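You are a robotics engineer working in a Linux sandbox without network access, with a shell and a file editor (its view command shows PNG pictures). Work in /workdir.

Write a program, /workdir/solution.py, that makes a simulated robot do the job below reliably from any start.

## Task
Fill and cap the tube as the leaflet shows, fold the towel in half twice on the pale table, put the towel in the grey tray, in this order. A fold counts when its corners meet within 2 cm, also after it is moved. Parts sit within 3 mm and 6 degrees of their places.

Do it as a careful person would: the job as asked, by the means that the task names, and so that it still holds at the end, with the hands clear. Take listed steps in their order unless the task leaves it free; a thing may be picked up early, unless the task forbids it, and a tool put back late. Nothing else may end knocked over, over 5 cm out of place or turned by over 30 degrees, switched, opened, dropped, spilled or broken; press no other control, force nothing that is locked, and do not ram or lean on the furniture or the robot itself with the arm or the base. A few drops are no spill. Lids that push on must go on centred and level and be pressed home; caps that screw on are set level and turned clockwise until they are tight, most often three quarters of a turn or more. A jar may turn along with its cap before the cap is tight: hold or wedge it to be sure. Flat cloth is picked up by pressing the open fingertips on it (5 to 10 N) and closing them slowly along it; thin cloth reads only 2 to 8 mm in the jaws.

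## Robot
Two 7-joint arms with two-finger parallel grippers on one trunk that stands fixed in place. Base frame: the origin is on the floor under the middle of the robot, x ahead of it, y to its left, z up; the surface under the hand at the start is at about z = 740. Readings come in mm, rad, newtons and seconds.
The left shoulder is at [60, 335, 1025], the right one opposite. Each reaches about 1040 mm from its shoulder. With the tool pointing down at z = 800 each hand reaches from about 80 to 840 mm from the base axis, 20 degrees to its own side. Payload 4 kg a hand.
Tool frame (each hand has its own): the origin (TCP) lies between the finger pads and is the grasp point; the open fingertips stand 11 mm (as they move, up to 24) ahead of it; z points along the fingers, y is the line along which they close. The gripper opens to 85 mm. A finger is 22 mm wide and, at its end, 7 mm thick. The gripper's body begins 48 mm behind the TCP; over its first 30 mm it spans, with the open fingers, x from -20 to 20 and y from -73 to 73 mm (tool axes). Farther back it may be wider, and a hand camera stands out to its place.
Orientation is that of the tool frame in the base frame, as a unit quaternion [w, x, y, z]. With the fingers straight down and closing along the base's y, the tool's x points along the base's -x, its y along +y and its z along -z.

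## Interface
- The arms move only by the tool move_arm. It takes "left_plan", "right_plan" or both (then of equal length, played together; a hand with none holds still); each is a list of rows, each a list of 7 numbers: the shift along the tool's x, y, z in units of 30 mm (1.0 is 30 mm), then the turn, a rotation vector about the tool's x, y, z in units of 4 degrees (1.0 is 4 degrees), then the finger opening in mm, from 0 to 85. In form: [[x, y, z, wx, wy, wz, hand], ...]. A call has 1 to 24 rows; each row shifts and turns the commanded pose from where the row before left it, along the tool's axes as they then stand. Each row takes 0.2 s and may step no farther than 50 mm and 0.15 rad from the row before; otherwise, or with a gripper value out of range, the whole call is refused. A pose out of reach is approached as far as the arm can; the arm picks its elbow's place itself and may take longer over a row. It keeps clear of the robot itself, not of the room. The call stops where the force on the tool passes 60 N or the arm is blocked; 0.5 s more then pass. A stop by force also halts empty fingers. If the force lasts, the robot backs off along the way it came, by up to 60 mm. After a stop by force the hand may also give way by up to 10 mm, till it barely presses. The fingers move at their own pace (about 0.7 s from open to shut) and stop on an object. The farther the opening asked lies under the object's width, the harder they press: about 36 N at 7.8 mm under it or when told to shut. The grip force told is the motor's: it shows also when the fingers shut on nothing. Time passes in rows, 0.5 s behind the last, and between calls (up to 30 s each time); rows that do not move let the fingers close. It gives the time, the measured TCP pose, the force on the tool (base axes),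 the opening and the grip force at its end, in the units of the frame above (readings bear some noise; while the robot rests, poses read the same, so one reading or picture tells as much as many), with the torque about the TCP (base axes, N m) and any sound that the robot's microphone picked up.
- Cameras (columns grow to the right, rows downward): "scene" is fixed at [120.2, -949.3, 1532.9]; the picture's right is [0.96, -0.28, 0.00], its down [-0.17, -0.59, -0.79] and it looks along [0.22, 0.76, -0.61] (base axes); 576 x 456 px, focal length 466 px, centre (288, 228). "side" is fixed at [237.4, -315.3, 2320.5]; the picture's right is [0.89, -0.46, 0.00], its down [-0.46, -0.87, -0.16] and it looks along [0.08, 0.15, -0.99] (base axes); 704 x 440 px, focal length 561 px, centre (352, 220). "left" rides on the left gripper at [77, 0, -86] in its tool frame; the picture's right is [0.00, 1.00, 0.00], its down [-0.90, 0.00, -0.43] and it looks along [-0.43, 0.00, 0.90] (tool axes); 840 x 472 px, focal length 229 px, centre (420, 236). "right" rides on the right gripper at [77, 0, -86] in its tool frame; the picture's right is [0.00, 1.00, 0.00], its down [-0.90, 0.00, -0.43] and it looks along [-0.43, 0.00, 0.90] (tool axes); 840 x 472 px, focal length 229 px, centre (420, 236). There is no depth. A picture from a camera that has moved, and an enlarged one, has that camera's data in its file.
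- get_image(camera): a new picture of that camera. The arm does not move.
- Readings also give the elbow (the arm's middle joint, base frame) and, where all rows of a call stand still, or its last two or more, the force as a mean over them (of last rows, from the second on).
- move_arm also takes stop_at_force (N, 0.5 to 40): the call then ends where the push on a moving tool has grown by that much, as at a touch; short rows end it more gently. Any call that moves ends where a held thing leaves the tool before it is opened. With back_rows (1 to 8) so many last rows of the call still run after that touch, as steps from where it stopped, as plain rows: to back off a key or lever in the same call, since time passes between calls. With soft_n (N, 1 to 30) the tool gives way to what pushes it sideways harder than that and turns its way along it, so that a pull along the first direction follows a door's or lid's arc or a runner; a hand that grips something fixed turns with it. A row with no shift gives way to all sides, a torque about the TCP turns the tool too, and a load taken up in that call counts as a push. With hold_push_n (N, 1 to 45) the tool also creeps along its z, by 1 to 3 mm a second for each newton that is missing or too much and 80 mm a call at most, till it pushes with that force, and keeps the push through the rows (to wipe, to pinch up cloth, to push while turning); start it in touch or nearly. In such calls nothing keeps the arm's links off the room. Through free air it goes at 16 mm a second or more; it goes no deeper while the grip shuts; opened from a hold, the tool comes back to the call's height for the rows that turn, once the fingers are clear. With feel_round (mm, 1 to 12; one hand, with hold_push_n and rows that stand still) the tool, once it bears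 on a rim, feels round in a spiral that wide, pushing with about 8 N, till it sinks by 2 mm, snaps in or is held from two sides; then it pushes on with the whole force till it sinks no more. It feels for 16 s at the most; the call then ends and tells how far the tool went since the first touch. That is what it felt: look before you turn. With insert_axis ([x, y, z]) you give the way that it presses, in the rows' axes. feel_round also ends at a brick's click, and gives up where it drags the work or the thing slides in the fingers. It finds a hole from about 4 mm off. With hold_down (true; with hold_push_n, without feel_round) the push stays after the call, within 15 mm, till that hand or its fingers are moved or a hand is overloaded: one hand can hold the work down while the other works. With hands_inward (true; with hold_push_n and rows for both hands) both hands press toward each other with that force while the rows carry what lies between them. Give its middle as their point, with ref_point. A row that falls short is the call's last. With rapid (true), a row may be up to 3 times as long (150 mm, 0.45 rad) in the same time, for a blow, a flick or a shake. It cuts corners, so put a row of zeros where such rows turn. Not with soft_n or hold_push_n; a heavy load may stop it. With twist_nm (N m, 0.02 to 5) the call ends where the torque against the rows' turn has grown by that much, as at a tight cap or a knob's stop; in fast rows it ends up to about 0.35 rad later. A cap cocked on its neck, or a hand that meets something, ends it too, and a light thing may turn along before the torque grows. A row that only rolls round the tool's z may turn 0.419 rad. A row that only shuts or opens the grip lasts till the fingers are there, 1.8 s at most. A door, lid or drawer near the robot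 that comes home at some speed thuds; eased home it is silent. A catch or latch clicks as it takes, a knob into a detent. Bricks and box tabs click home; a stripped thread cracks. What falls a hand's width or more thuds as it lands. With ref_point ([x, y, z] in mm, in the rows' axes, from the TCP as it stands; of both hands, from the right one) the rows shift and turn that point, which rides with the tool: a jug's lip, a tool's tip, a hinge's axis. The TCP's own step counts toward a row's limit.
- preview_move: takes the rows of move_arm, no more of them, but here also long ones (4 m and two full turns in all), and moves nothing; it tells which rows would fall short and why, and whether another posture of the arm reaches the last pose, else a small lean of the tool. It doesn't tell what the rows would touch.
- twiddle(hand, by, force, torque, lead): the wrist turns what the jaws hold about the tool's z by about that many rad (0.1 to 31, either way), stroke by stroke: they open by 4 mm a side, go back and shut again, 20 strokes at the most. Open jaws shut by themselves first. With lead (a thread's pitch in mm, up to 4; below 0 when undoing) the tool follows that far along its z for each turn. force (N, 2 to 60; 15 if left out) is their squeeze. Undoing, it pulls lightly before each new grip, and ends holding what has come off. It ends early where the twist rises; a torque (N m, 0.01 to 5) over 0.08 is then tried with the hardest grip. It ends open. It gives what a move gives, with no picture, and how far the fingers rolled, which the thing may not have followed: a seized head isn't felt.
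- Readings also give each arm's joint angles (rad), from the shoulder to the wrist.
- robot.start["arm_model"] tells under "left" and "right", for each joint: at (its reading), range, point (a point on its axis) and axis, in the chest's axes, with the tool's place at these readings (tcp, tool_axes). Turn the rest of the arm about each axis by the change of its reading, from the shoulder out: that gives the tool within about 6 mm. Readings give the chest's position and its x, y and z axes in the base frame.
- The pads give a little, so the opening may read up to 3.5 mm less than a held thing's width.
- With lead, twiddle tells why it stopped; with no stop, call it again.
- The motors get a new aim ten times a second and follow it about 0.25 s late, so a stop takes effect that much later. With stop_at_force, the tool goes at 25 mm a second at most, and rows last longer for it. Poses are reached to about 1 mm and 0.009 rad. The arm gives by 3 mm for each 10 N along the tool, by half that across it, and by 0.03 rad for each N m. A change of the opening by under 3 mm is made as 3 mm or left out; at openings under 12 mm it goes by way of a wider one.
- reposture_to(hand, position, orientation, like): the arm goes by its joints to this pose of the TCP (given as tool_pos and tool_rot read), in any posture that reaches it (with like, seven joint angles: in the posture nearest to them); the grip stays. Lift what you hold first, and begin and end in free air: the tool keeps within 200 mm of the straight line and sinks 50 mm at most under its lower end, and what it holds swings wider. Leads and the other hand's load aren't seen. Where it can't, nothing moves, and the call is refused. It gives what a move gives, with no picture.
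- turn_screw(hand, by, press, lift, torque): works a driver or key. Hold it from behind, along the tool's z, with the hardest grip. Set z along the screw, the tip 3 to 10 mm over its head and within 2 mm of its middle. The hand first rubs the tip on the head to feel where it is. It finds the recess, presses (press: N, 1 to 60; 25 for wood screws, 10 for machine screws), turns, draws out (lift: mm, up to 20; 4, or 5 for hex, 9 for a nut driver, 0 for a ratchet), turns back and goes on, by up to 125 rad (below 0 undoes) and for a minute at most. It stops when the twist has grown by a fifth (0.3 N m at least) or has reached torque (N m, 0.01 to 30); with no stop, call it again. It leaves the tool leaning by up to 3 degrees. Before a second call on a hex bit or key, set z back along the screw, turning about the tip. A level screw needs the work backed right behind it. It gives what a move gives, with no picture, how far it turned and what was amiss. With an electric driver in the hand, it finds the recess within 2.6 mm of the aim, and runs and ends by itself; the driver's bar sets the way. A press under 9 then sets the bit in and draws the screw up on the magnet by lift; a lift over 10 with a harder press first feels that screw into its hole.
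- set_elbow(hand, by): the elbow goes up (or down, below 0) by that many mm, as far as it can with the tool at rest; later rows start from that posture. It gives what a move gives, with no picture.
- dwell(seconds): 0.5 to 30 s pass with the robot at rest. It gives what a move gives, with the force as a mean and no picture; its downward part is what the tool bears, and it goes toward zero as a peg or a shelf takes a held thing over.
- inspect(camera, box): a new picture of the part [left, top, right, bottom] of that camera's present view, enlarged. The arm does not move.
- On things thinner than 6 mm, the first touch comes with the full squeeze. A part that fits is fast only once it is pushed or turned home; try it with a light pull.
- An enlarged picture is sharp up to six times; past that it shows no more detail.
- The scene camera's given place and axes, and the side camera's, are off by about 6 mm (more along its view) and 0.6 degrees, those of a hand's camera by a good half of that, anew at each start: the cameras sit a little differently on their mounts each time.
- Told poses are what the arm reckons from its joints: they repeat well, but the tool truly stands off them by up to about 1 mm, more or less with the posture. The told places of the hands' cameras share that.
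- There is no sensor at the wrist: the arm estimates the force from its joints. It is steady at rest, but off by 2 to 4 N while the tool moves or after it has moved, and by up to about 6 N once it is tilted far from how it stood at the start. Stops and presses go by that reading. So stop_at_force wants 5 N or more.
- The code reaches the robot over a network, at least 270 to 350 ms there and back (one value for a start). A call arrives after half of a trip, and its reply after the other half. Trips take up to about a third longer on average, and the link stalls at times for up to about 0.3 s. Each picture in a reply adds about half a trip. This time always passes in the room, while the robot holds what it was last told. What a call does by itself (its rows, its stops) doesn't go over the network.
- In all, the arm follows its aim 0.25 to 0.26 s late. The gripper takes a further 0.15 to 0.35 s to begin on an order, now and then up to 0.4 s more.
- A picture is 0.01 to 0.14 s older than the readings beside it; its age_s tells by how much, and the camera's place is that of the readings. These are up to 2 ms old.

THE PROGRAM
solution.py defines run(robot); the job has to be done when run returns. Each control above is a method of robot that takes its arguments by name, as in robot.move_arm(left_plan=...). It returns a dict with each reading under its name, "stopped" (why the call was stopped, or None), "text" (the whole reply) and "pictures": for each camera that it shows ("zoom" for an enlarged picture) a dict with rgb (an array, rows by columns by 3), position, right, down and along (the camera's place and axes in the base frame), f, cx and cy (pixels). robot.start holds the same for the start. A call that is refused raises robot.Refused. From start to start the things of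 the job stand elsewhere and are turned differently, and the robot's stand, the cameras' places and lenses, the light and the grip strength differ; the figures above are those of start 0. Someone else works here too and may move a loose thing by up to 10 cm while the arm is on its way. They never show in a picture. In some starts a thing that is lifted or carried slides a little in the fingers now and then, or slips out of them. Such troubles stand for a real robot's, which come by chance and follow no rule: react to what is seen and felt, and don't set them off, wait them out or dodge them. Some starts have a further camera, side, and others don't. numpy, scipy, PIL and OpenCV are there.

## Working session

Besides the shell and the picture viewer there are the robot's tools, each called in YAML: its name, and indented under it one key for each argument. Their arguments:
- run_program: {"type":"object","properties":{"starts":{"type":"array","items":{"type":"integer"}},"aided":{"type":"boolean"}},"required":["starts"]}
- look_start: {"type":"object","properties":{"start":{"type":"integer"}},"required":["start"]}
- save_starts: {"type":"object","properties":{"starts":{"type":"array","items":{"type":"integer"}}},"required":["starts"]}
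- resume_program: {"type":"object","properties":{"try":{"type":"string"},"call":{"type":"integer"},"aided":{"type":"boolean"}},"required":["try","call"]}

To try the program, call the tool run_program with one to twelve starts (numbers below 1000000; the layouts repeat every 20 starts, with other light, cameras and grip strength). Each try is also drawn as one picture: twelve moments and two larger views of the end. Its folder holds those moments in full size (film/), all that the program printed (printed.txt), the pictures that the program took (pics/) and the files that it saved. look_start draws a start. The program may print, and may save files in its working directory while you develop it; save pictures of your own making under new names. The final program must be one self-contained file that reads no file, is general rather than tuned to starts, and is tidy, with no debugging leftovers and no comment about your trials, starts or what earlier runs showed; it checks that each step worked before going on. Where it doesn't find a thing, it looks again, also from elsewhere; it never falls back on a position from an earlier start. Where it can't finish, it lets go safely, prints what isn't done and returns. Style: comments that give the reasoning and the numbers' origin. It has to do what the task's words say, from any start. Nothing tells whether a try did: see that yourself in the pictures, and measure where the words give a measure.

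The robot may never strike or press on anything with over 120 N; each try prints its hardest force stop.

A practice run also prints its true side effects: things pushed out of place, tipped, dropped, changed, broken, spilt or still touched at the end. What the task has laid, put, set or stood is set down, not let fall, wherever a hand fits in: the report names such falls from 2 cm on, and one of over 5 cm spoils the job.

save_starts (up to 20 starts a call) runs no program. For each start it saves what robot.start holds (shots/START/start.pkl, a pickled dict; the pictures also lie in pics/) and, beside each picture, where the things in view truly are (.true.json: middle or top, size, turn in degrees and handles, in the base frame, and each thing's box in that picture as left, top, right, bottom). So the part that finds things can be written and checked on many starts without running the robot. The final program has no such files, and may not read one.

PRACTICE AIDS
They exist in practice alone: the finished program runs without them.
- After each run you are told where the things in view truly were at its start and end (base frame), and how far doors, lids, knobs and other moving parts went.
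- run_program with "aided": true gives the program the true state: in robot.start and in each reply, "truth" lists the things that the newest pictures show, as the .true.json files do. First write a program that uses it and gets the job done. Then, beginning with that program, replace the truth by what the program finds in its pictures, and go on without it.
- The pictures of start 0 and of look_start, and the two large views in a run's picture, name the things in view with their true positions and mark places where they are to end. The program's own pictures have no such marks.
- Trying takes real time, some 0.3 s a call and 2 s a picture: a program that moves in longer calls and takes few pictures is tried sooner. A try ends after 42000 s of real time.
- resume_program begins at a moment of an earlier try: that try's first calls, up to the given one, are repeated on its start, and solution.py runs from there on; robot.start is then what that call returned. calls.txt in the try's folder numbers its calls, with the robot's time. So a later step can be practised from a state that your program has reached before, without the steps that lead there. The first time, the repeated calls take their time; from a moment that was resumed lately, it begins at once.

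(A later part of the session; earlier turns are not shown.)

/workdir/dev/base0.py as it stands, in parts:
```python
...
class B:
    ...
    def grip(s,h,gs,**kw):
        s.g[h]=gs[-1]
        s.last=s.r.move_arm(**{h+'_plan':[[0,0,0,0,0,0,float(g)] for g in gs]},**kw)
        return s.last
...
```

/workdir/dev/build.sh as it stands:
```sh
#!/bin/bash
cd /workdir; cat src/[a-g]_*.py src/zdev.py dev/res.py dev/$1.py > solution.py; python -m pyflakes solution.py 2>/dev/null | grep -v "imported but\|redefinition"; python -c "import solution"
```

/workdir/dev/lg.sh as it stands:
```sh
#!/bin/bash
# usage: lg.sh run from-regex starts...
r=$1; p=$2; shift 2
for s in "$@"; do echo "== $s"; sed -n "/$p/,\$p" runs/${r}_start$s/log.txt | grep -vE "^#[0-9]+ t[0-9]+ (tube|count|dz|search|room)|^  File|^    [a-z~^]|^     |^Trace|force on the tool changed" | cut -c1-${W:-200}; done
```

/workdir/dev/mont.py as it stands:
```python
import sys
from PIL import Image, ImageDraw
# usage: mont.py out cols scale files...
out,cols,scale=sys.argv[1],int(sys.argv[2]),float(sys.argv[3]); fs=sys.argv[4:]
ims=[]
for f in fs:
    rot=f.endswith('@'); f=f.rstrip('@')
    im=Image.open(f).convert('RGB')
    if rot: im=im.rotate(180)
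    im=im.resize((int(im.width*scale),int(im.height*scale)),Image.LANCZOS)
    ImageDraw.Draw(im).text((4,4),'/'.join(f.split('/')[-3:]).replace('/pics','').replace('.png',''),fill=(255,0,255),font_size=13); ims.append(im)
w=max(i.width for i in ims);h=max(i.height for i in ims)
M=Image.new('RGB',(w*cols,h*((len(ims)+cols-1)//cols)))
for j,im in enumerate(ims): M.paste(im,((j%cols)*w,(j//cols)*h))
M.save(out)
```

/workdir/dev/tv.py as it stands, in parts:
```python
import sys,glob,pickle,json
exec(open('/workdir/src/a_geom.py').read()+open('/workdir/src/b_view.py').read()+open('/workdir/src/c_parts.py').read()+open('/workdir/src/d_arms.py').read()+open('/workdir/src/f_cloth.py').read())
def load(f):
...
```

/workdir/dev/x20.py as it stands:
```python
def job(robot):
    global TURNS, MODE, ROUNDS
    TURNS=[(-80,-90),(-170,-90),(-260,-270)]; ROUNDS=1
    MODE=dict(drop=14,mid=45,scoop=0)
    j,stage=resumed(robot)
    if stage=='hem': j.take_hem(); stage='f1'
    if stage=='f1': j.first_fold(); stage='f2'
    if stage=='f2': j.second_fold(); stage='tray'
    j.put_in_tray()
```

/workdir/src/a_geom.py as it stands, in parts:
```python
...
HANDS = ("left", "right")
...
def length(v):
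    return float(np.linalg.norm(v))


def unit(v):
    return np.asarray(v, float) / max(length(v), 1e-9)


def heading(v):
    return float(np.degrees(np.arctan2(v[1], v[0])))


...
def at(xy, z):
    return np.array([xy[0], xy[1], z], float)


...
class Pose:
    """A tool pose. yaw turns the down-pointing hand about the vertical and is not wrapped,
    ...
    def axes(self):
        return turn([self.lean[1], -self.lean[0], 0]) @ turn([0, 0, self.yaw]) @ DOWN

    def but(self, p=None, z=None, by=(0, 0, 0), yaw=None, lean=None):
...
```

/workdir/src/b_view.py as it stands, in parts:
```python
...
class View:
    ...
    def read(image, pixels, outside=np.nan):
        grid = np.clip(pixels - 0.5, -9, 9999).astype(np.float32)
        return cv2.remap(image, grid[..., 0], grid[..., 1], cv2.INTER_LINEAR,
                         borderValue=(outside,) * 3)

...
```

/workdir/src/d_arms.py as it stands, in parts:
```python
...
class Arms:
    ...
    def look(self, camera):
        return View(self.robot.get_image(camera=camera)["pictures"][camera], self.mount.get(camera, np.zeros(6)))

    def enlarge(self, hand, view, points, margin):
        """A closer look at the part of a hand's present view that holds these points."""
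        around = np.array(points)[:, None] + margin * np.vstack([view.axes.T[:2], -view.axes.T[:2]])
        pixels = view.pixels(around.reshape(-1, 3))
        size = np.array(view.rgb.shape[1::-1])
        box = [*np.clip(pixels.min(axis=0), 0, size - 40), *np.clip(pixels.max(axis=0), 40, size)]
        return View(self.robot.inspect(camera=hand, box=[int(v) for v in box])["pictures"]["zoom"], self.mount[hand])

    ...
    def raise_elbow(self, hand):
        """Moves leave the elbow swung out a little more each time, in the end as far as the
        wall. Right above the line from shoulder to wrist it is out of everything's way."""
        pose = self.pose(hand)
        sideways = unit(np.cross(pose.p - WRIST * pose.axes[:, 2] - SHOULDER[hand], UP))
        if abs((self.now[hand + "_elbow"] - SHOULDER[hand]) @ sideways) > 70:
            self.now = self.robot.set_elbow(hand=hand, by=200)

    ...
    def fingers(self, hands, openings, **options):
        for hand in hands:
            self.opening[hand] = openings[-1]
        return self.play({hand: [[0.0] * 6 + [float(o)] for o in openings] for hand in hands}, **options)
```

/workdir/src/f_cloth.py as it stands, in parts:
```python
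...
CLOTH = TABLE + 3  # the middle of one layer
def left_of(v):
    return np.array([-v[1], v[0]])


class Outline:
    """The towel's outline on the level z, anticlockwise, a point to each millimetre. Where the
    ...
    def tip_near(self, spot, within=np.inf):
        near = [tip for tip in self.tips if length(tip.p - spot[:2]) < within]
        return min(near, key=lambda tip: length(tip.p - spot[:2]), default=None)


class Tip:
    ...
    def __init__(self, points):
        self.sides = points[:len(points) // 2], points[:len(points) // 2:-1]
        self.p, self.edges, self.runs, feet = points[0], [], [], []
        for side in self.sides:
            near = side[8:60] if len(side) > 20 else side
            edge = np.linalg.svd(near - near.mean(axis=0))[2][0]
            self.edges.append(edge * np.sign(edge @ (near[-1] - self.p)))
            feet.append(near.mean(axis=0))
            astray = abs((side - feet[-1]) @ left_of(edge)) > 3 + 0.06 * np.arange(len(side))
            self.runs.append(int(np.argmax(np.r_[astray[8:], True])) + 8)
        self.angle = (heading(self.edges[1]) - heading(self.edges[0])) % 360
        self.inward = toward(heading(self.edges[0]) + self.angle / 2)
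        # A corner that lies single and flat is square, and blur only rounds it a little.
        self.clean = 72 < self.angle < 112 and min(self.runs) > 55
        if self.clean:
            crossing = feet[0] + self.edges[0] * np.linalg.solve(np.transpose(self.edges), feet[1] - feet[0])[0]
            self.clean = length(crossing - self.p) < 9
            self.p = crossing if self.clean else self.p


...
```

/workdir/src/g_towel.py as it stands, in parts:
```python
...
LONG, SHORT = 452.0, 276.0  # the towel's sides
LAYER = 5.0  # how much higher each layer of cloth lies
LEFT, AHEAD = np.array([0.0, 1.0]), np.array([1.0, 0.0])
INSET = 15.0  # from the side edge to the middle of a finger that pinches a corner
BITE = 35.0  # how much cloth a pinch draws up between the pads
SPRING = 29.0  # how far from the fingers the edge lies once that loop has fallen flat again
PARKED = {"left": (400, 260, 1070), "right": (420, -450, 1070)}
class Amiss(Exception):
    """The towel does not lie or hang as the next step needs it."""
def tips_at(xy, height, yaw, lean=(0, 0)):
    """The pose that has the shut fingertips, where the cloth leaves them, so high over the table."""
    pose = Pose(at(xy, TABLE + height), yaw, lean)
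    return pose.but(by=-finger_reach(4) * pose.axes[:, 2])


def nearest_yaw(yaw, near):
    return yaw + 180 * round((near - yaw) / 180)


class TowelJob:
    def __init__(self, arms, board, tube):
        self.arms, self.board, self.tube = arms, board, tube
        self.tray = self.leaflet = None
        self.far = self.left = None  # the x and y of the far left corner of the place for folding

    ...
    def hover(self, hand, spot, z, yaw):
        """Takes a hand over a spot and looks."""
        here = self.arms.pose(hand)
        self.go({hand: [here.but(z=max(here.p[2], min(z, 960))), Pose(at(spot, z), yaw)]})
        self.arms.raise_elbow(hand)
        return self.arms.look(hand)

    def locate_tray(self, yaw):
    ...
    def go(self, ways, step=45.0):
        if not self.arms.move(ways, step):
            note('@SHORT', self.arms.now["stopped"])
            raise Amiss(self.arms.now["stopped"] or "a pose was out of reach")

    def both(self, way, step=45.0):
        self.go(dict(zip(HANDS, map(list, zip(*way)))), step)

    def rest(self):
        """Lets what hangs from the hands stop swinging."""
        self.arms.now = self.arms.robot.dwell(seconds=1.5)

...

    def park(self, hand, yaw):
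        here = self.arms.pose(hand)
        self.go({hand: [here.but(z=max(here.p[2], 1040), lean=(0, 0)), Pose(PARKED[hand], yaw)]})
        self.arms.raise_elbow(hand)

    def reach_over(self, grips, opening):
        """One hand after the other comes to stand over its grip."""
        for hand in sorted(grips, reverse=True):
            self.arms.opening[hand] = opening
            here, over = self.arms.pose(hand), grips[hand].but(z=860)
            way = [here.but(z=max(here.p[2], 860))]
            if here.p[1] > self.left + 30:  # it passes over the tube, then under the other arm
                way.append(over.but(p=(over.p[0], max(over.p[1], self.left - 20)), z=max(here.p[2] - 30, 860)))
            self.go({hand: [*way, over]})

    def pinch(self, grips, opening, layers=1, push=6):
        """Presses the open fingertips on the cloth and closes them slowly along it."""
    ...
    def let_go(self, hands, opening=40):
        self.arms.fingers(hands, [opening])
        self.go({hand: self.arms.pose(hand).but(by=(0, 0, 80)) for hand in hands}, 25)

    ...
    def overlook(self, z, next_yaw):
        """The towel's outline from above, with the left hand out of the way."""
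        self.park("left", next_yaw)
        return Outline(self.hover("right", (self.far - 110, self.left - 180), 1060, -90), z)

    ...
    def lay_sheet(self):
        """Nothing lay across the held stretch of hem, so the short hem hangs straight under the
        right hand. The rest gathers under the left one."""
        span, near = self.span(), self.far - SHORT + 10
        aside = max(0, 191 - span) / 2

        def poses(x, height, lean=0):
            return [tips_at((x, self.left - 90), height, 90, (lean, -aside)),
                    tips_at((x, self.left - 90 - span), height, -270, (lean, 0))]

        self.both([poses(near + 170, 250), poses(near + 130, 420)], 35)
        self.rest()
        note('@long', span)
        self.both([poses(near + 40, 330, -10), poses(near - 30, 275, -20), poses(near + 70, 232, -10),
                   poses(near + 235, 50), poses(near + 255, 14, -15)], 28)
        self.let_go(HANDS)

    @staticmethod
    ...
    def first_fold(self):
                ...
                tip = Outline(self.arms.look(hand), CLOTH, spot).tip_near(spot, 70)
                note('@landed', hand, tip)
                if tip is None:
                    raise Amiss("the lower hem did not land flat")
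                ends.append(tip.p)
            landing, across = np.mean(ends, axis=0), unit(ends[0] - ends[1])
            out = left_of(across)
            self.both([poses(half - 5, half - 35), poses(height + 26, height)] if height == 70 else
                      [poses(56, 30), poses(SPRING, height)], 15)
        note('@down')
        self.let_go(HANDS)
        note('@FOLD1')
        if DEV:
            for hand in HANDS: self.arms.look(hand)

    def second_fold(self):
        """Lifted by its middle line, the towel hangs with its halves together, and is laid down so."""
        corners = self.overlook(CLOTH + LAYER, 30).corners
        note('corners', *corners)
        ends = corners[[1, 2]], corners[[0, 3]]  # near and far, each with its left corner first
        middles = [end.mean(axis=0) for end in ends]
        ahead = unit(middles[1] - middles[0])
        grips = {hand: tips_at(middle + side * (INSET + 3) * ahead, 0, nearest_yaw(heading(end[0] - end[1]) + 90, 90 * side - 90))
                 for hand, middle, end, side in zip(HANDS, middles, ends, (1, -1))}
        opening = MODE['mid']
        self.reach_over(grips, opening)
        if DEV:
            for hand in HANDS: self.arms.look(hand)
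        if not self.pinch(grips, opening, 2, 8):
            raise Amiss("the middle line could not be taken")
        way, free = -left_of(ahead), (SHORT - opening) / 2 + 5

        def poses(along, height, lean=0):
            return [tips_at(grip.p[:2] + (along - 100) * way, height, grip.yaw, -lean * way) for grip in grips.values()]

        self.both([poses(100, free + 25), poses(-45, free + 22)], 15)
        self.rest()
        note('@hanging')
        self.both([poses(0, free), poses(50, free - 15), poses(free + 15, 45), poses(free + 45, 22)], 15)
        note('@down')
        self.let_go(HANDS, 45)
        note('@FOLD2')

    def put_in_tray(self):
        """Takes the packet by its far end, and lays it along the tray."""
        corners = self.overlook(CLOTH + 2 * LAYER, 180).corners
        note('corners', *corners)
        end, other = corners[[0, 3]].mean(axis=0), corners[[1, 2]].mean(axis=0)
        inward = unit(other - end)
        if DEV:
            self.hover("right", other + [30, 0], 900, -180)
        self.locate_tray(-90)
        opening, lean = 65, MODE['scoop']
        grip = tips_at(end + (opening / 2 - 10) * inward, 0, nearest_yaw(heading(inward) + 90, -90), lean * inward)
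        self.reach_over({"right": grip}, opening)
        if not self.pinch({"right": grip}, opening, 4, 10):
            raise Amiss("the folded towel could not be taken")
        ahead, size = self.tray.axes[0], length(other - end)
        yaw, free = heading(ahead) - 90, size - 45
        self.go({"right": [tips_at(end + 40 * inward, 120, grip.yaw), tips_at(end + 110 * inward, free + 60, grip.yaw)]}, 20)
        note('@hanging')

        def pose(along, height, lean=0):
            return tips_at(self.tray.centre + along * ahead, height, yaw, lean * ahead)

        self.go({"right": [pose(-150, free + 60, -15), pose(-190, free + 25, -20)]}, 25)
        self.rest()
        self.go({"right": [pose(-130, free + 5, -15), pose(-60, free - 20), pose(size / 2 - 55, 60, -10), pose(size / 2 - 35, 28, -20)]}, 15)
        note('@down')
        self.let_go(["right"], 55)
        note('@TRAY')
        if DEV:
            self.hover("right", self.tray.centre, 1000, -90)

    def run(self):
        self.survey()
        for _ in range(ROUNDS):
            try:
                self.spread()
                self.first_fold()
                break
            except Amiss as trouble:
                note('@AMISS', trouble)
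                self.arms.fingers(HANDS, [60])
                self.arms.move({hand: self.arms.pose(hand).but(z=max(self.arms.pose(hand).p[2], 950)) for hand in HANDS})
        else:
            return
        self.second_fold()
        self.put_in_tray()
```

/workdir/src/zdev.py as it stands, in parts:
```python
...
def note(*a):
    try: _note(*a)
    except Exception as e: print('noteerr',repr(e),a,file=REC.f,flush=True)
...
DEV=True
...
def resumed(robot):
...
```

```bash
cd /workdir; W=260 dev/lg.sh 025 'hanging' 0; ls runs/025_start0/*.png
```

```text
== 0
#78 t196 @hanging | 261,48,15 274,-218,14 293,-225,431 293,38,434 | l 297,29,435 w4.0/36 r 297,-217,435 w3.6/35
#80 t200 @landed left <336,51 a88 r233/244 C> | 337,53,3 330,-222,0 579,-225,191 578,38,193
#81 t200 @landed right <327,-221 a90 r244/293 C> | 337,53,3 330,-222,0 579,-224,191 578,38,193
#83 t205 @landed left <335,52 a88 r172/97 C> | 337,53,3 330,-222,0 422,-217,62 432,45,64
#84 t205 @landed right <328,-220 a91 r266/129 C> | 337,53,3 330,-222,0 422,-217,62 432,45,64
#85 t209 @down | 333,53,3 326,-222,0 356,-215,8 363,48,9 | l 364,38,11 w4.0/35 r 358,-208,12 w3.6/35
#87 t213 @FOLD1 | 333,53,3 327,-223,0 354,-217,6 351,47,7
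   #91 left hand out of reach, approached as far as the arm can: row 1
#94 t226 corners [552.6  41.9] [335.7  47.7] [ 333.  -219.6] [ 548.8 -233.8]
#101 t244 @pinched left right | 334,35,2 329,-207,0 356,-202,6 337,27,8 | l 354,-89,7 w6.8/35 r 533,-93,3 w8.4/22
#102 t246 @lifted left right | 334,29,2 326,-197,0 354,-193,6 336,24,9 | l 353,-87,35 w6.4/35 r 532,-94,33 w8.4/22
#104 t252 @hanging | 340,77,11 342,58,11 346,49,24 340,84,25 | l 358,59,140 w6.4/35 r 540,50,141 w8.4/22
#105 t257 @down | 333,-27,9 336,-34,2 330,-68,0 331,-34,15 | l 350,-153,21 w6.4/35 r 530,-162,19 w8.4/21
#107 t260 @FOLD2 | 333,-26,8 337,-33,2 331,-67,0 332,-32,15
   #108 left hand out of reach, approached as far as the arm can: row 1 (row 1: the arm would meet the other arm; short by 11.0 mm and 0.0 rad)
#108 t261 @SHORT None | 333,-26,8 337,-33,2 331,-67,0 332,-32,15 | l 349,-153,133 w45.6/0 r 531,-162,99 w45.2/0
<run_path>.Amiss: a pose was out of reach
runs/025_start0/068_right.png
runs/025_start0/071_left.png
runs/025_start0/072_right.png
runs/025_start0/080_left.png
runs/025_start0/081_right.png
runs/025_start0/083_left.png
runs/025_start0/084_right.png
runs/025_start0/088_left.png
runs/025_start0/089_right.png
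runs/025_start0/094_right.png
runs/025_start0/097_left.png
runs/025_start0/098_right.png
runs/025_start0/film.png
```

```bash
cd /workdir && python dev/mont.py /tmp/m.png 2 0.9 runs/025_start0/0{88,89,97,98}_*.png
```

```text
(no output)
```

View /tmp/m.png

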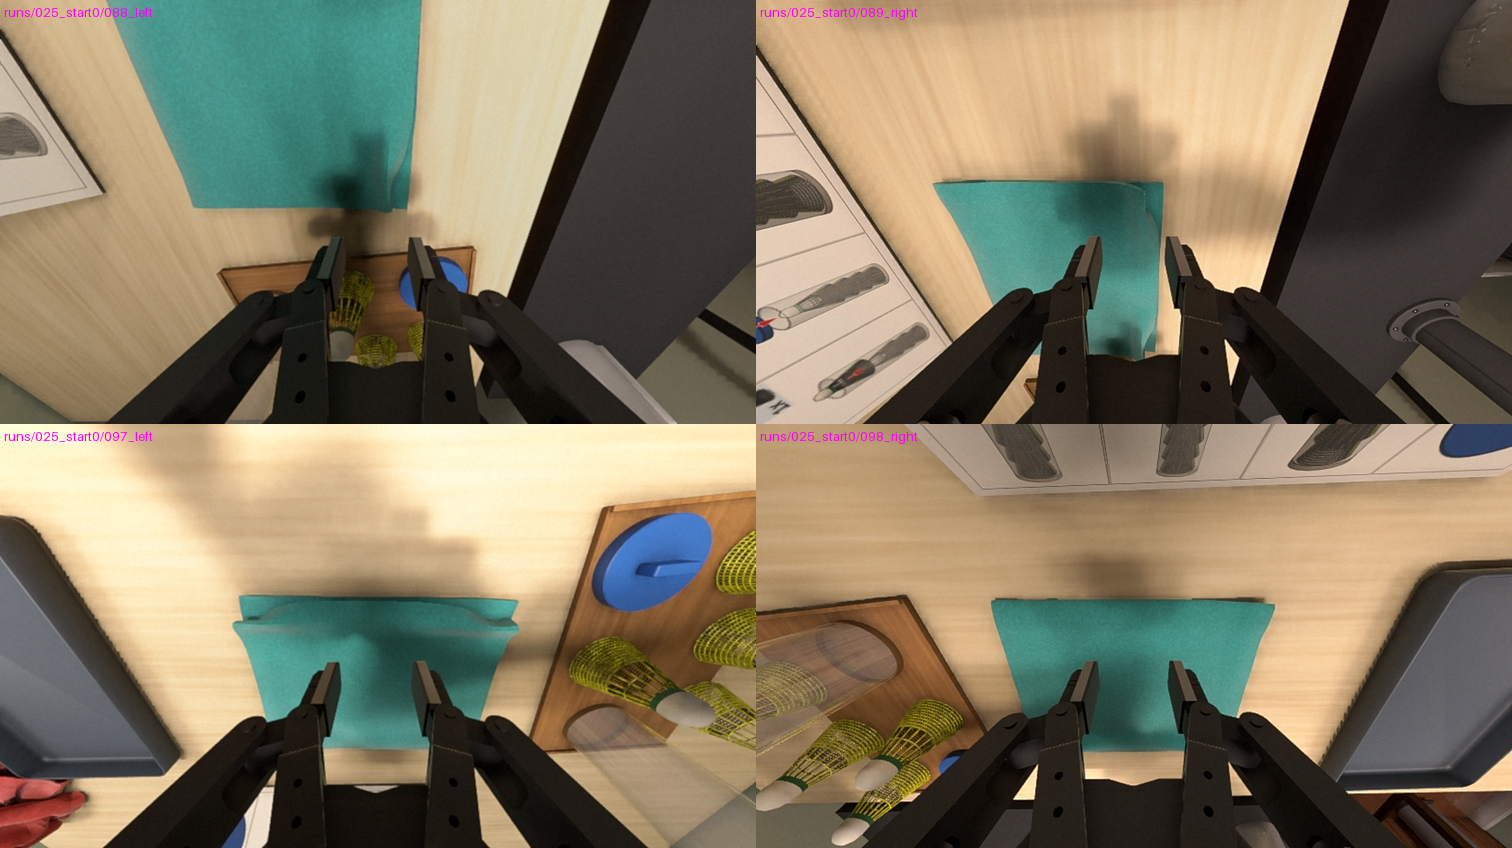

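```bash
cd /workdir && python -c "
from PIL import Image
im=Image.open('runs/025_start0/film.png'); print(im.size)
w,h=im.size; im.crop((0,int(h*0.55),w,h)).save('/tmp/m.png')"
```

```text
(1280, 1000)
```

View /tmp/m.png

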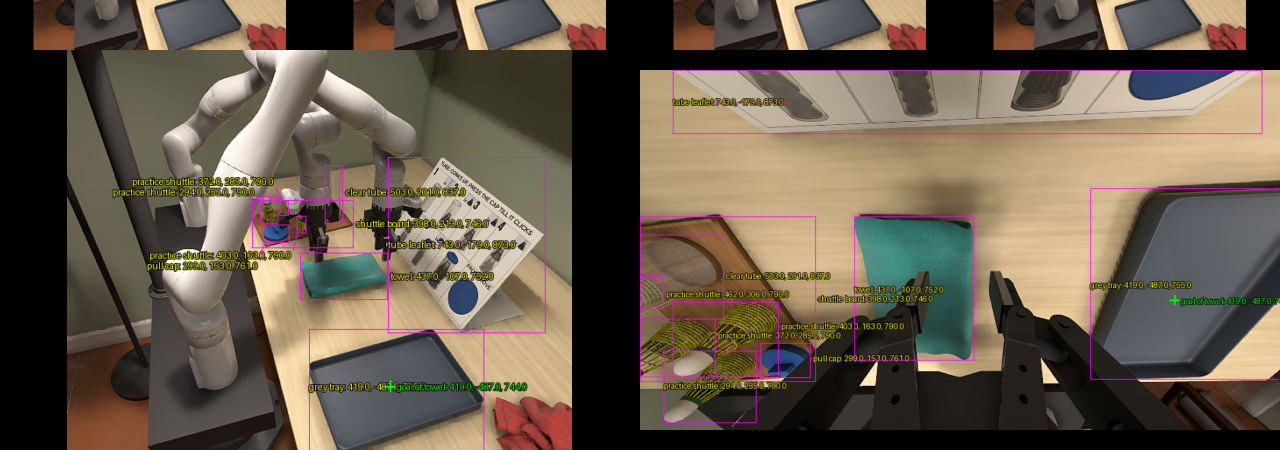

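```bash
cd /workdir && python - <<'E'
p='/workdir/src/g_towel.py'; s=open(p).read()
old=s[s.index("        way, free = -left_of(ahead), (SHORT - opening) / 2 + 5"):s.index("    def put_in_tray")]
new='''        way, free, lean = left_of(ahead), (SHORT - opening) / 2 + 5, MODE['lean']

        def poses(along, height, lean):
            return [tips_at(grip.p[:2] + (along - 150) * way, height, grip.yaw, -lean * way) for grip in grips.values()]

        self.both([poses(150, free + 25, 0), poses(-20, free + 22, lean)], 15)
        self.rest()
        note('@hanging')
        self.both([poses(0, free - 5, lean), poses(40, free - 25, lean), poses(free - 5, 45, lean), poses(free + 20, 24, lean)], 15)
        note('@down')
        self.arms.fingers(HANDS, [30])
        note('@opened')
        self.go({hand: [self.arms.pose(hand).but(by=at(30 * way, 25)), self.arms.pose(hand).but(by=at(50 * way, 90), lean=(0, 0))] for hand in HANDS}, 20)
        note('@FOLD2')

'''
s=s.replace(old,new)
s=s.replace("grips = {hand: tips_at(middle + side * (INSET + 3) * ahead, 0,","grips = {hand: tips_at(middle + side * (INSET + 3) * ahead - MODE['off'] * left_of(ahead), 0,")
s=s.replace('''        self.park("left", next_yaw)
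        return Outline''','''        self.go({hand: self.arms.pose(hand).but(z=max(self.arms.pose(hand).p[2], 950)) for hand in HANDS})
        self.park("left", next_yaw)
        return Outline''')
open(p,'w').write(s)
E
cat > dev/x22.py <<'E'
def peek(j):
    c=np.mean([t for t in REC.truth if t['name']=='towel'][0]['own_corners'],axis=0)
    j.overlook(CLOTH,120)
    j.hover('right',c[:2]+[0,-20],850,-240)
    v=j.arms.look('right'); j.arms.enlarge('right',v,[c],50)
def job(robot):
    global TURNS, MODE, ROUNDS
    MODE=dict(drop=26,back=38,mid=45,scoop=0,lean=50,off=-4)
    j,stage=resumed(robot)
    if stage=='rel':
        P=[j.arms.pose(h) for h in HANDS]; out=left_of(unit((P[0].p-P[1].p)[:2]))
        j.both([[p.but(by=at((96-b)*out,h-70)) for p in P] for b,h in ((MODE['back']+22,MODE['drop']+10),(MODE['back'],MODE['drop']))],15)
        note('@down'); j.let_go(HANDS,50); note('@FOLD1')
        for hand in HANDS: j.arms.look(hand)
        stage='f2'
    if stage=='f2': j.second_fold(); peek(j)
E
python dev/mkres.py 025_start0:82:rel; dev/build.sh x22; sed -n 80,86p runs/025_start0/calls.txt
```

```text
025_start0:82:rel 205.4 {'left': 88.37929394344775, 'right': -271.7827517007515} {'left': 0.0, 'right': 0.0}
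80 200.4 s get_image
81 201.2 s get_image
82 205.4 s move_arm
83 205.8 s get_image
84 206.6 s get_image
85 209.3 s move_arm
86 211.0 s move_arm
```

```bash
cd /workdir && sed -i 's/off=-4/off=4/' dev/x22.py && dev/build.sh x22
```

```text
(no output)
```

resume_program:
  try: "025_start0"
  call: 82
  aided: true

```text
start 0: the program ran to its end; ended at 267 s after 26 calls; force stops 0; side effects: none; picture: runs/026_start0/film.png
truly, at the start (base frame, mm): clear tube middle [503.0, 201.0, 837.0], turned -99.0 degrees; practice shuttle middle [294.0, 255.0, 790.0], turned 95.0 degrees; practice shuttle middle [372.0, 285.0, 790.0], turned -165.0 degrees; practice shuttle middle [462.0, 306.0, 790.0], turned -138.0 degrees; practice shuttle middle [403.0, 163.0, 790.0], turned 95.0 degrees; pull cap middle [299.0, 153.0, 761.0], turned 95.0 degrees; towel middle [338.0, -124.0, 761.0], its own corners [[247.0, -118.0, 743.0], [323.0, -68.0, 743.0], [306.0, -39.0, 774.0], [440.0, -260.0, 754.0]], 25% lying open; pale table top [615.0, -125.0, 740.0], turned -90.0 degrees; grey tray top [419.0, -487.0, 744.0], turned 91.0 degrees; shuttle board middle [398.0, 213.0, 746.0], turned -85.0 degrees; tube leaflet middle [743.0, -179.0, 873.0], turned -89.0 degrees
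truly, at the end (base frame, mm): clear tube middle [503.0, 201.0, 837.0], turned -99.0 degrees; practice shuttle middle [294.0, 255.0, 790.0], turned 95.0 degrees; practice shuttle middle [372.0, 285.0, 790.0], turned -165.0 degrees; practice shuttle middle [462.0, 306.0, 790.0], turned -138.0 degrees; practice shuttle middle [403.0, 163.0, 790.0], turned 95.0 degrees; pull cap middle [299.0, 153.0, 761.0], turned 95.0 degrees; towel middle [465.0, -167.0, 758.0], its own corners [[440.0, -118.0, 743.0], [406.0, -211.0, 743.0], [338.0, -213.0, 765.0], [347.0, -195.0, 743.0]], 27% lying open; pale table top [615.0, -125.0, 740.0], turned -90.0 degrees; grey tray top [419.0, -487.0, 744.0], turned 91.0 degrees; tube leaflet middle [743.0, -179.0, 873.0], turned -89.0 degrees; shuttle board middle [398.0, 213.0, 746.0], turned -85.0 degrees
EXC Amiss('a pose was out of reach')
```

```bash
cd /workdir; W=260 dev/lg.sh 026 'lane' 0; ls runs/026_start0/*.png
```

```text
== 0
#82 t205 lane 555.0 75.9
#83 t208 @down | 337,53,3 330,-222,0 364,-215,18 374,48,20 | l 374,38,22 w4.0/35 r 365,-208,22 w3.6/35
#85 t211 @FOLD1 | 336,53,2 329,-223,0 337,-224,7 344,47,8
   #90 left hand out of reach, approached as far as the arm can: row 1
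#93 t226 corners [559.8  40.6] [339.9  47.1] [ 340.1 -225.1] [ 554.2 -232.1]
#100 t248 @pinched left right | 338,38,2 334,-216,0 337,-212,6 340,29,8 | l 359,-94,4 w4.4/36 r 540,-97,5 w6.0/35
#101 t249 @lifted left right | 342,38,2 335,-216,0 336,-206,6 342,24,8 | l 358,-93,34 w4.4/36 r 539,-99,33 w6.0/35
#103 t256 @hanging | 439,-134,2 403,-224,0 336,-278,31 340,-236,19 | l 354,-245,131 w4.0/35 r 533,-250,131 w5.2/35
#104 t260 @down | 440,-118,0 406,-211,0 338,-214,21 347,-195,0 | l 357,-85,11 w4.0/35 r 539,-91,11 w5.2/36
#105 t262 @opened | 440,-118,0 406,-211,0 338,-213,21 347,-195,0 | 
#106 t265 @FOLD2 | 440,-118,0 406,-211,0 338,-213,22 347,-195,0
   #108 left hand out of reach, approached as far as the arm can: row 2 (row 2: the arm would meet the other arm; short by 16.0 mm and 0.0 rad)
#108 t267 @SHORT None | 440,-118,0 406,-211,0 338,-213,22 347,-195,0 | l 358,-36,227 w30.0/0 r 540,-41,183 w30.4/0
<run_path>.Amiss: a pose was out of reach
runs/026_start0/086_left.png
runs/026_start0/087_right.png
runs/026_start0/093_right.png
runs/026_start0/096_left.png
runs/026_start0/097_right.png
runs/026_start0/film.png
```

```bash
cd /workdir && python - <<'E'
p='/workdir/src/g_towel.py'; s=open(p).read()
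s=s.replace('''        self.go({hand: self.arms.pose(hand).but(z=max(self.arms.pose(hand).p[2], 950)) for hand in HANDS})
        self.park("left", next_yaw)''','''        self.park("left", next_yaw)''')
old=s[s.index("    def park("):s.index("    def reach_over")]
new='''    def park(self, hand, yaw):
        """The left hand comes out from under the other arm first, then rises over the tube."""
        here = self.arms.pose(hand)
        out = here.but(p=(here.p[0], max(here.p[1], self.left - 30)), z=max(here.p[2], 880), lean=(0, 0))
        self.go({hand: [out, out.but(z=max(here.p[2], 1040)), Pose(PARKED[hand], yaw)]})
        self.arms.raise_elbow(hand)

'''
s=s.replace(old,new)
s=s.replace("self.far = self.left = None  #","self.far, self.left = None, 0  #")
open(p,'w').write(s)
E
sed -i 's/mid=45/mid=72/; s/back=38/back=33/' dev/x22.py && dev/build.sh x22
```

```text
(no output)
```

resume_program:
  try: "025_start0"
  call: 82
  aided: true

```text
start 0: the program ran to its end; ended at 278 s after 29 calls; force stops 0; side effects: none; picture: runs/027_start0/film.png
truly, at the start (base frame, mm): clear tube middle [503.0, 201.0, 837.0], turned -99.0 degrees; practice shuttle middle [294.0, 255.0, 790.0], turned 95.0 degrees; practice shuttle middle [372.0, 285.0, 790.0], turned -165.0 degrees; practice shuttle middle [462.0, 306.0, 790.0], turned -138.0 degrees; practice shuttle middle [403.0, 163.0, 790.0], turned 95.0 degrees; pull cap middle [299.0, 153.0, 761.0], turned 95.0 degrees; towel middle [338.0, -124.0, 761.0], its own corners [[247.0, -118.0, 743.0], [323.0, -68.0, 743.0], [306.0, -39.0, 774.0], [440.0, -260.0, 754.0]], 25% lying open; pale table top [615.0, -125.0, 740.0], turned -90.0 degrees; grey tray top [419.0, -487.0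, 744.0], turned 91.0 degrees; shuttle board middle [398.0, 213.0, 746.0], turned -85.0 degrees; tube leaflet middle [743.0, -179.0, 873.0], turned -89.0 degrees
truly, at the end (base frame, mm): clear tube middle [503.0, 201.0, 837.0], turned -99.0 degrees; practice shuttle middle [294.0, 255.0, 790.0], turned 95.0 degrees; practice shuttle middle [372.0, 285.0, 790.0], turned -165.0 degrees; practice shuttle middle [462.0, 306.0, 790.0], turned -138.0 degrees; practice shuttle middle [403.0, 163.0, 790.0], turned 95.0 degrees; pull cap middle [299.0, 153.0, 761.0], turned 95.0 degrees; towel middle [442.0, -169.0, 752.0], its own corners [[330.0, -240.0, 743.0], [344.0, -244.0, 754.0], [333.0, -218.0, 760.0], [325.0, -207.0, 744.0]], 28% lying open; pale table top [615.0, -125.0, 740.0], turned -90.0 degrees; grey tray top [419.0, -487.0, 744.0], turned 91.0 degrees; grey tray middle [419.0, -487.0, 755.0], turned -89.0 degrees; shuttle board middle [398.0, 213.0, 746.0], turned -85.0 degrees; tube leaflet middle [743.0, -179.0, 873.0], turned -89.0 degrees
```

```bash
cd /workdir; W=260 dev/lg.sh 027 'lane' 0; ls runs/027_start0/*.png
```

```text
== 0
#82 t205 lane 555.0 75.9
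#83 t208 @down | 337,53,3 329,-222,0 360,-215,18 369,49,20 | l 369,39,21 w4.0/35 r 361,-207,22 w3.6/35
#85 t211 @FOLD1 | 336,53,2 329,-223,0 332,-223,6 339,48,8
   #89 left hand out of reach, approached as far as the arm can: row 1
#92 t225 corners [556.9  40.3] [340.1  46.7] [ 338.  -225.9] [ 551.3 -236. ]
#98 t244 @pinched left right | 333,22,2 335,-205,0 332,-197,5 334,12,8 | l 358,-95,4 w8.8/35 r 537,-100,3 w9.6/34
#99 t246 @lifted left right | 334,16,2 336,-201,0 332,-189,5 334,5,7 | l 357,-95,35 w8.4/34 r 536,-101,33 w9.2/33
#101 t252 @hanging | 328,-254,1 342,-290,6 327,-292,40 324,-251,19 | l 349,-246,117 w8.4/33 r 530,-252,117 w8.8/30
#102 t256 @down | 330,-240,0 344,-244,11 333,-218,17 325,-207,1 | l 357,-100,11 w8.4/34 r 535,-108,11 w8.8/31
#103 t258 @opened | 330,-240,0 344,-244,11 333,-218,17 325,-207,1 | 
#104 t261 @FOLD2 | 330,-240,0 344,-244,11 333,-218,17 325,-207,1
runs/027_start0/086_left.png
runs/027_start0/087_right.png
runs/027_start0/092_right.png
runs/027_start0/095_left.png
runs/027_start0/096_right.png
runs/027_start0/107_right.png
runs/027_start0/109_right.png
runs/027_start0/110_right.png
runs/027_start0/111_rightz.png
runs/027_start0/film.png
```

```bash
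cd /workdir && python dev/mont.py /tmp/m.png 2 0.9 runs/027_start0/{087,107,110,111}_*.png
```

```text
(no output)
```

View /tmp/m.png

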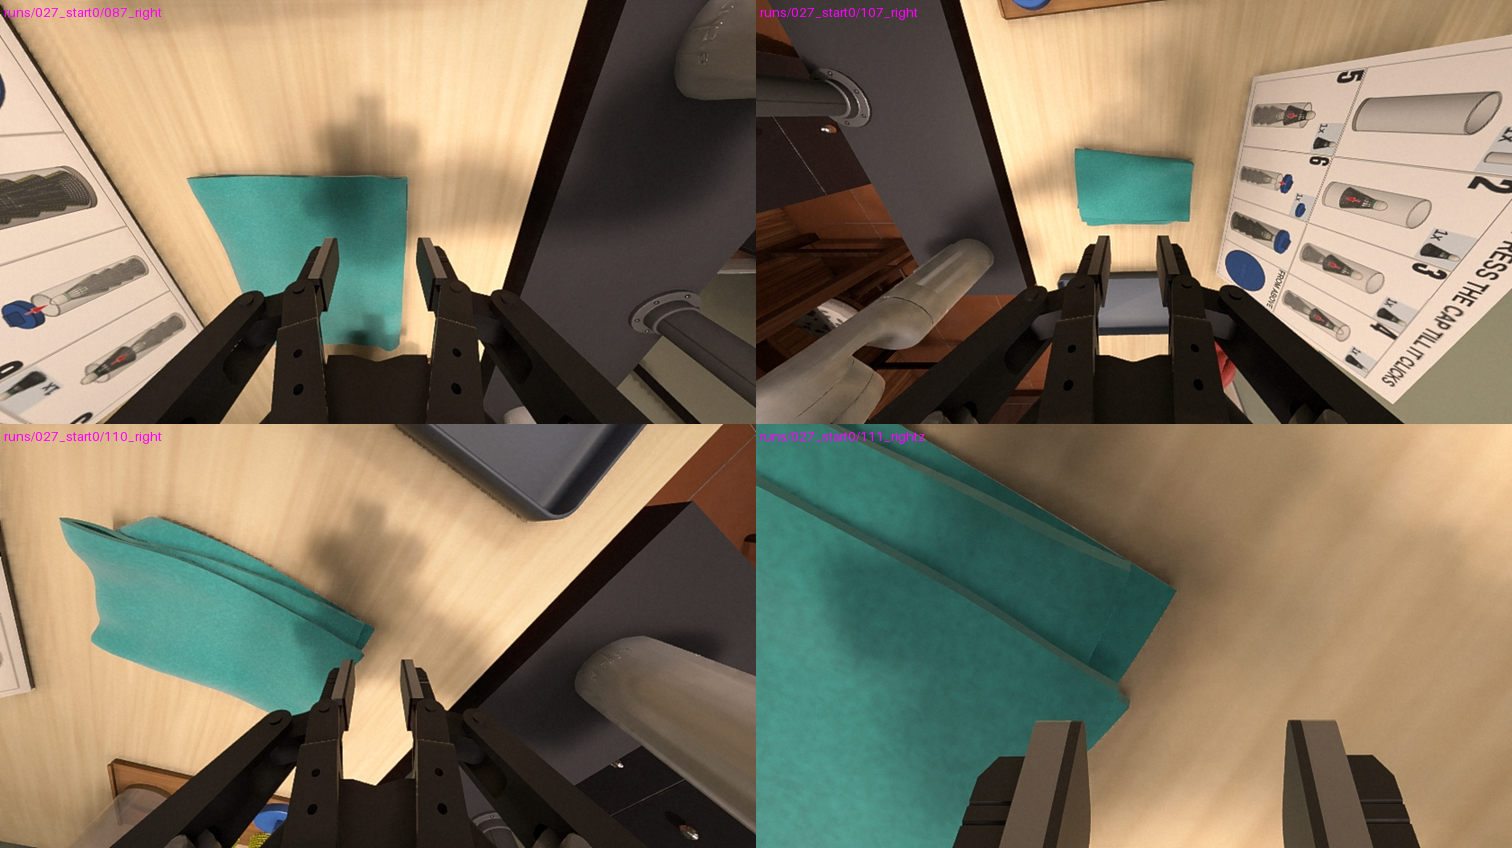

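```bash
cd /workdir
python - <<'E'
p='/workdir/src/g_towel.py'; s=open(p).read()
old=s[s.index("    def second_fold"):s.index("    def put_in_tray")]
new='''    def second_fold(self):
        """Takes both ends of the left edge over to the right one."""
        corners = self.overlook(CLOTH + LAYER, 30).corners
        note('corners', *corners)
        held, lying = corners[[1, 0]], corners[[2, 3]]  # near, far
        opening, bite, inset = MODE['open'], MODE['bite'], INSET + 3

        def poses(ends, back, height, lean=0):
            ahead = unit(ends[1] - ends[0])
            return [tips_at(end + side * inset * ahead + back * left_of(ahead), height, heading(ahead) + 90 * side - 90, lean * left_of(ahead))
                    for end, side in zip(ends, (1, -1))]

        grips = dict(zip(HANDS, poses(held, opening / 2 - bite, 0, -MODE['tilt'])))
        self.reach_over(grips, opening)
        if DEV:
            for hand in HANDS: self.arms.look(hand)
        if not self.pinch(grips, opening, 2, 8):
            raise Amiss("the edge could not be taken")
        free, half = SHORT - bite, SHORT / 2 - 13
        self.both([poses(held, -45, 45), poses(held, half - free + 5, free - half + 3)], 15)
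        for leg in range(2):
            for i, hand in enumerate(HANDS):
                tip = Outline(self.arms.look(hand), CLOTH + 3, lying[i]).tip_near(lying[i], 50)
                note('@lying', hand, tip)
                if tip is None:
                    raise Amiss("the lower edge is not where it was")
                lying[i] = tip.p
            self.both([poses(lying, half + 5, free - half), poses(lying, 95, 70)] if leg == 0 else
                      [poses(lying, MODE['back2'] + 22, MODE['drop2'] + 10), poses(lying, MODE['back2'], MODE['drop2'])], 15)
        note('@down')
        self.let_go(HANDS, 70)
        note('@FOLD2')

'''
s=s.replace(old,new)
s=s.replace("[poses(56, 30), poses(SPRING, height)]","[poses(SPRING + 22, height + 10), poses(SPRING, height)]").replace("SPRING = 29.0","SPRING = 31.0").replace("MODE['drop']","26")
s=s.replace("        self.let_go(HANDS)\n        note('@FOLD1')","        self.let_go(HANDS, 50)\n        note('@FOLD1')")
open(p,'w').write(s)
p='/workdir/dev/x22.py'; s=open(p).read()
s=s.replace("MODE=dict(drop=26,back=33,mid=72,scoop=0,lean=50,off=4)","MODE=dict(drop=26,back=31,scoop=0,shift=0,open=50,bite=40,tilt=4,back2=40,drop2=38)")
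s=s.replace("at((96-b)*out,h-70)","at((96-b)*out-MODE['shift']*LEFT,h-70)")
open(p,'w').write(s)
E
dev/build.sh x22
```

```text
(no output)
```

resume_program:
  try: "025_start0"
  call: 82
  aided: true

```text
start 0: the program ran to its end; ended at 276 s after 34 calls; force stops 0; side effects: none; picture: runs/028_start0/film.png
truly, at the start (base frame, mm): clear tube middle [503.0, 201.0, 837.0], turned -99.0 degrees; practice shuttle middle [294.0, 255.0, 790.0], turned 95.0 degrees; practice shuttle middle [372.0, 285.0, 790.0], turned -165.0 degrees; practice shuttle middle [462.0, 306.0, 790.0], turned -138.0 degrees; practice shuttle middle [403.0, 163.0, 790.0], turned 95.0 degrees; pull cap middle [299.0, 153.0, 761.0], turned 95.0 degrees; towel middle [338.0, -124.0, 761.0], its own corners [[247.0, -118.0, 743.0], [323.0, -68.0, 743.0], [306.0, -39.0, 774.0], [440.0, -260.0, 754.0]], 25% lying open; pale table top [615.0, -125.0, 740.0], turned -90.0 degrees; grey tray top [419.0, -487.0, 744.0], turned 91.0 degrees; shuttle board middle [398.0, 213.0, 746.0], turned -85.0 degrees; tube leaflet middle [743.0, -179.0, 873.0], turned -89.0 degrees
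truly, at the end (base frame, mm): clear tube middle [503.0, 201.0, 837.0], turned -99.0 degrees; practice shuttle middle [294.0, 255.0, 790.0], turned 95.0 degrees; practice shuttle middle [372.0, 285.0, 790.0], turned -165.0 degrees; practice shuttle middle [462.0, 306.0, 790.0], turned -138.0 degrees; practice shuttle middle [403.0, 163.0, 790.0], turned 95.0 degrees; pull cap middle [299.0, 153.0, 761.0], turned 95.0 degrees; towel middle [438.0, -153.0, 753.0], its own corners [[330.0, -213.0, 762.0], [333.0, -205.0, 743.0], [330.0, -205.0, 748.0], [326.0, -226.0, 749.0]], 27% lying open; pale table top [615.0, -125.0, 740.0], turned -90.0 degrees; grey tray top [419.0, -487.0, 744.0], turned 91.0 degrees; grey tray middle [419.0, -487.0, 755.0], turned -89.0 degrees; shuttle board middle [398.0, 213.0, 746.0], turned -85.0 degrees; tube leaflet middle [743.0, -179.0, 873.0], turned -89.0 degrees
```

```bash
cd /workdir; W=260 dev/lg.sh 028 'lane' 0; ls runs/028_start0/*.png | xargs -n1 basename | tr '\n' ' '
```

```text
== 0
#82 t205 lane 555.0 75.9
#83 t208 @down | 336,53,3 329,-222,0 357,-215,18 367,48,20 | l 367,39,21 w4.0/35 r 359,-207,22 w3.6/35
#85 t211 @FOLD1 | 336,53,2 329,-223,0 329,-223,6 336,49,8
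   #89 left hand out of reach, approached as far as the arm can: row 1
#92 t225 corners [555.9  40.4] [337.5  46.1] [ 333.8 -224.3] [ 548.9 -237.1]
#98 t241 @pinched left right | 338,32,5 333,-209,0 333,-209,6 345,30,20 | l 356,30,2 w9.2/32 r 539,27,2 w9.6/30
#99 t242 @lifted left right | 336,35,35 333,-204,0 333,-204,6 344,32,50 | l 355,33,32 w8.8/32 r 538,28,31 w8.8/26
#101 t245 @lying left <332,-217 a88 r216/147 C> | 334,-57,115 333,-204,0 333,-204,6 341,-60,129
#102 t245 @lying right <550,-218 a87 r147/168 C> | 334,-57,114 333,-204,0 333,-204,6 341,-60,129
#104 t250 @lying left <332,-214 a89 r129/154 C> | 332,-118,71 333,-204,0 333,-204,6 339,-122,85
#105 t250 @lying right <550,-216 a88 r148/129 C> | 332,-118,70 333,-204,0 333,-204,6 339,-122,85
#106 t254 @down | 332,-172,40 333,-205,0 330,-205,5 339,-175,54 | l 350,-175,37 w8.8/31 r 532,-176,35 w8.8/26
#108 t258 @FOLD2 | 330,-213,19 333,-205,0 330,-205,5 326,-226,6
086_left.png 087_right.png 092_right.png 095_left.png 096_right.png 101_left.png 102_right.png 104_left.png 105_right.png 112_right.png 114_right.png 115_right.png 116_rightz.png film.png 
```

```bash
cd /workdir && python dev/mont.py /tmp/m.png 2 0.9 runs/028_start0/{104,105,115,116}_*.png
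```

```text
(no output)
```

View /tmp/m.png

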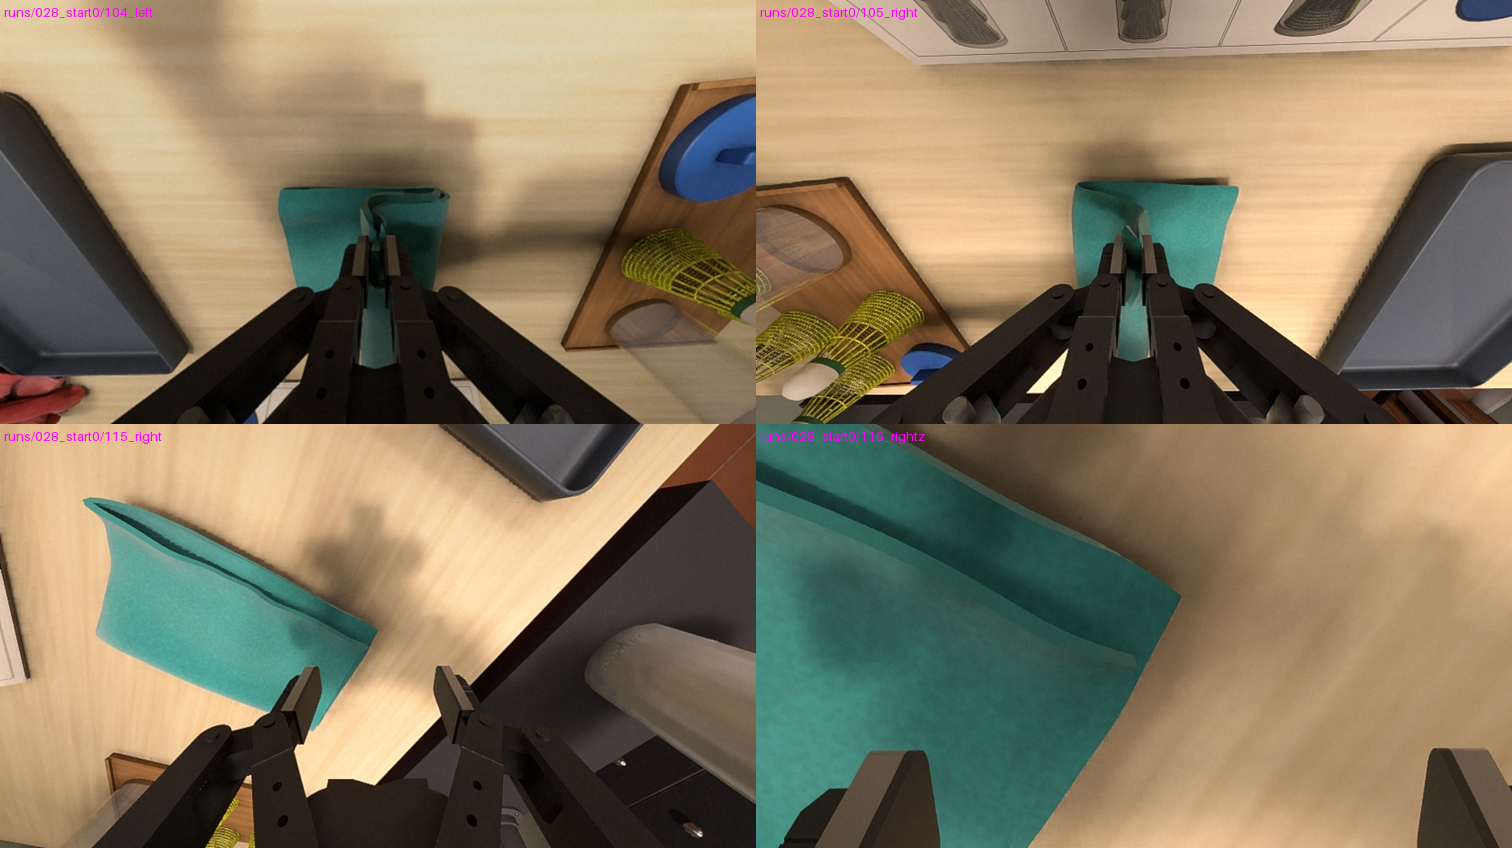

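```bash
cd /workdir && python - <<'E'
p='/workdir/src/f_cloth.py'; s=open(p).read()
s=s.replace('''        self.p, self.edges, self.runs, feet = points[0], [], [], []
''','''        self.p, self.edges, self.runs, feet = points[0], [], [], []
        self.end = points[0]  # where the outline itself turns
''')
open(p,'w').write(s)
p='/workdir/src/g_towel.py'; s=open(p).read()
s=s.replace("tip = Outline(self.arms.look(hand), CLOTH + 3, lying[i])","tip = Outline(self.arms.look(hand), CLOTH + 7, lying[i])").replace("lying[i] = tip.p","lying[i] = tip.end; note('end',tip.end)")
old=s[s.index("    def put_in_tray"):s.index("    def run(self)")]
new='''    def put_in_tray(self):
        """Takes the packet by one end, and lays it along the tray."""
        corners = self.overlook(CLOTH + 3 * LAYER, 180).corners
        note('corners', *corners)
        end, other = corners[[0, 3]].mean(axis=0), corners[[1, 2]].mean(axis=0)
        if MODE['near']:
            end, other = other, end
        inward, size = unit(other - end), length(other - end)
        self.locate_tray(-90)
        opening, bite = MODE['open3'], MODE['bite3']
        grip = tips_at(end + (bite - opening / 2) * inward + MODE['aside'] * LEFT, 0, nearest_yaw(heading(inward) + 90, -90), MODE['scoop'] * inward)
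        self.reach_over({"right": grip}, opening)
        if not self.pinch({"right": grip}, opening, 4, 10):
            raise Amiss("the folded towel could not be taken")
        way, free = self.tray.axes[0] * (-1 if MODE['near'] else 1), size - bite + 10
        self.go({"right": [tips_at(end + 110 * inward, 100, grip.yaw), tips_at(end + 150 * inward, free + 60, grip.yaw)]}, 20)
        note('@hanging')
        if DEV: self.arms.look('scene')

        def pose(along, height, lean=0):
            return tips_at(self.tray.centre + along * way + MODE['aside'] * LEFT, height + 4, heading(self.tray.axes[0]) - 90, lean * way)

        start = 25 - size / 2
        self.go({"right": [pose(start + 40, free + 60), pose(start - 45, free + 30)]}, 25)
        self.rest()
        note('@over')
        self.go({"right": [pose(start - 30, free), pose(start + 25, free - 20), pose(start + free - 35, 55), pose(start + free - 5, MODE['drop3'])]}, 15)
        note('@down')
        self.let_go(["right"], 70)
        note('@TRAY')
        if DEV:
            self.hover("right", self.tray.centre, 900, -90)

'''
s=s.replace(old,new); open(p,'w').write(s)
p='/workdir/dev/x22.py'; s=open(p).read()
s=s.replace("back2=40,drop2=38)","back2=44,drop2=38,near=0,open3=80,bite3=65,aside=0,drop3=35)").replace("scoop=0","scoop=5")
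s=s.replace("j.second_fold(); peek(j)","j.second_fold(); stage='tray'\n    if stage=='tray': j.put_in_tray()")
open(p,'w').write(s)
E
dev/build.sh x22
```

```text
(no output)
```

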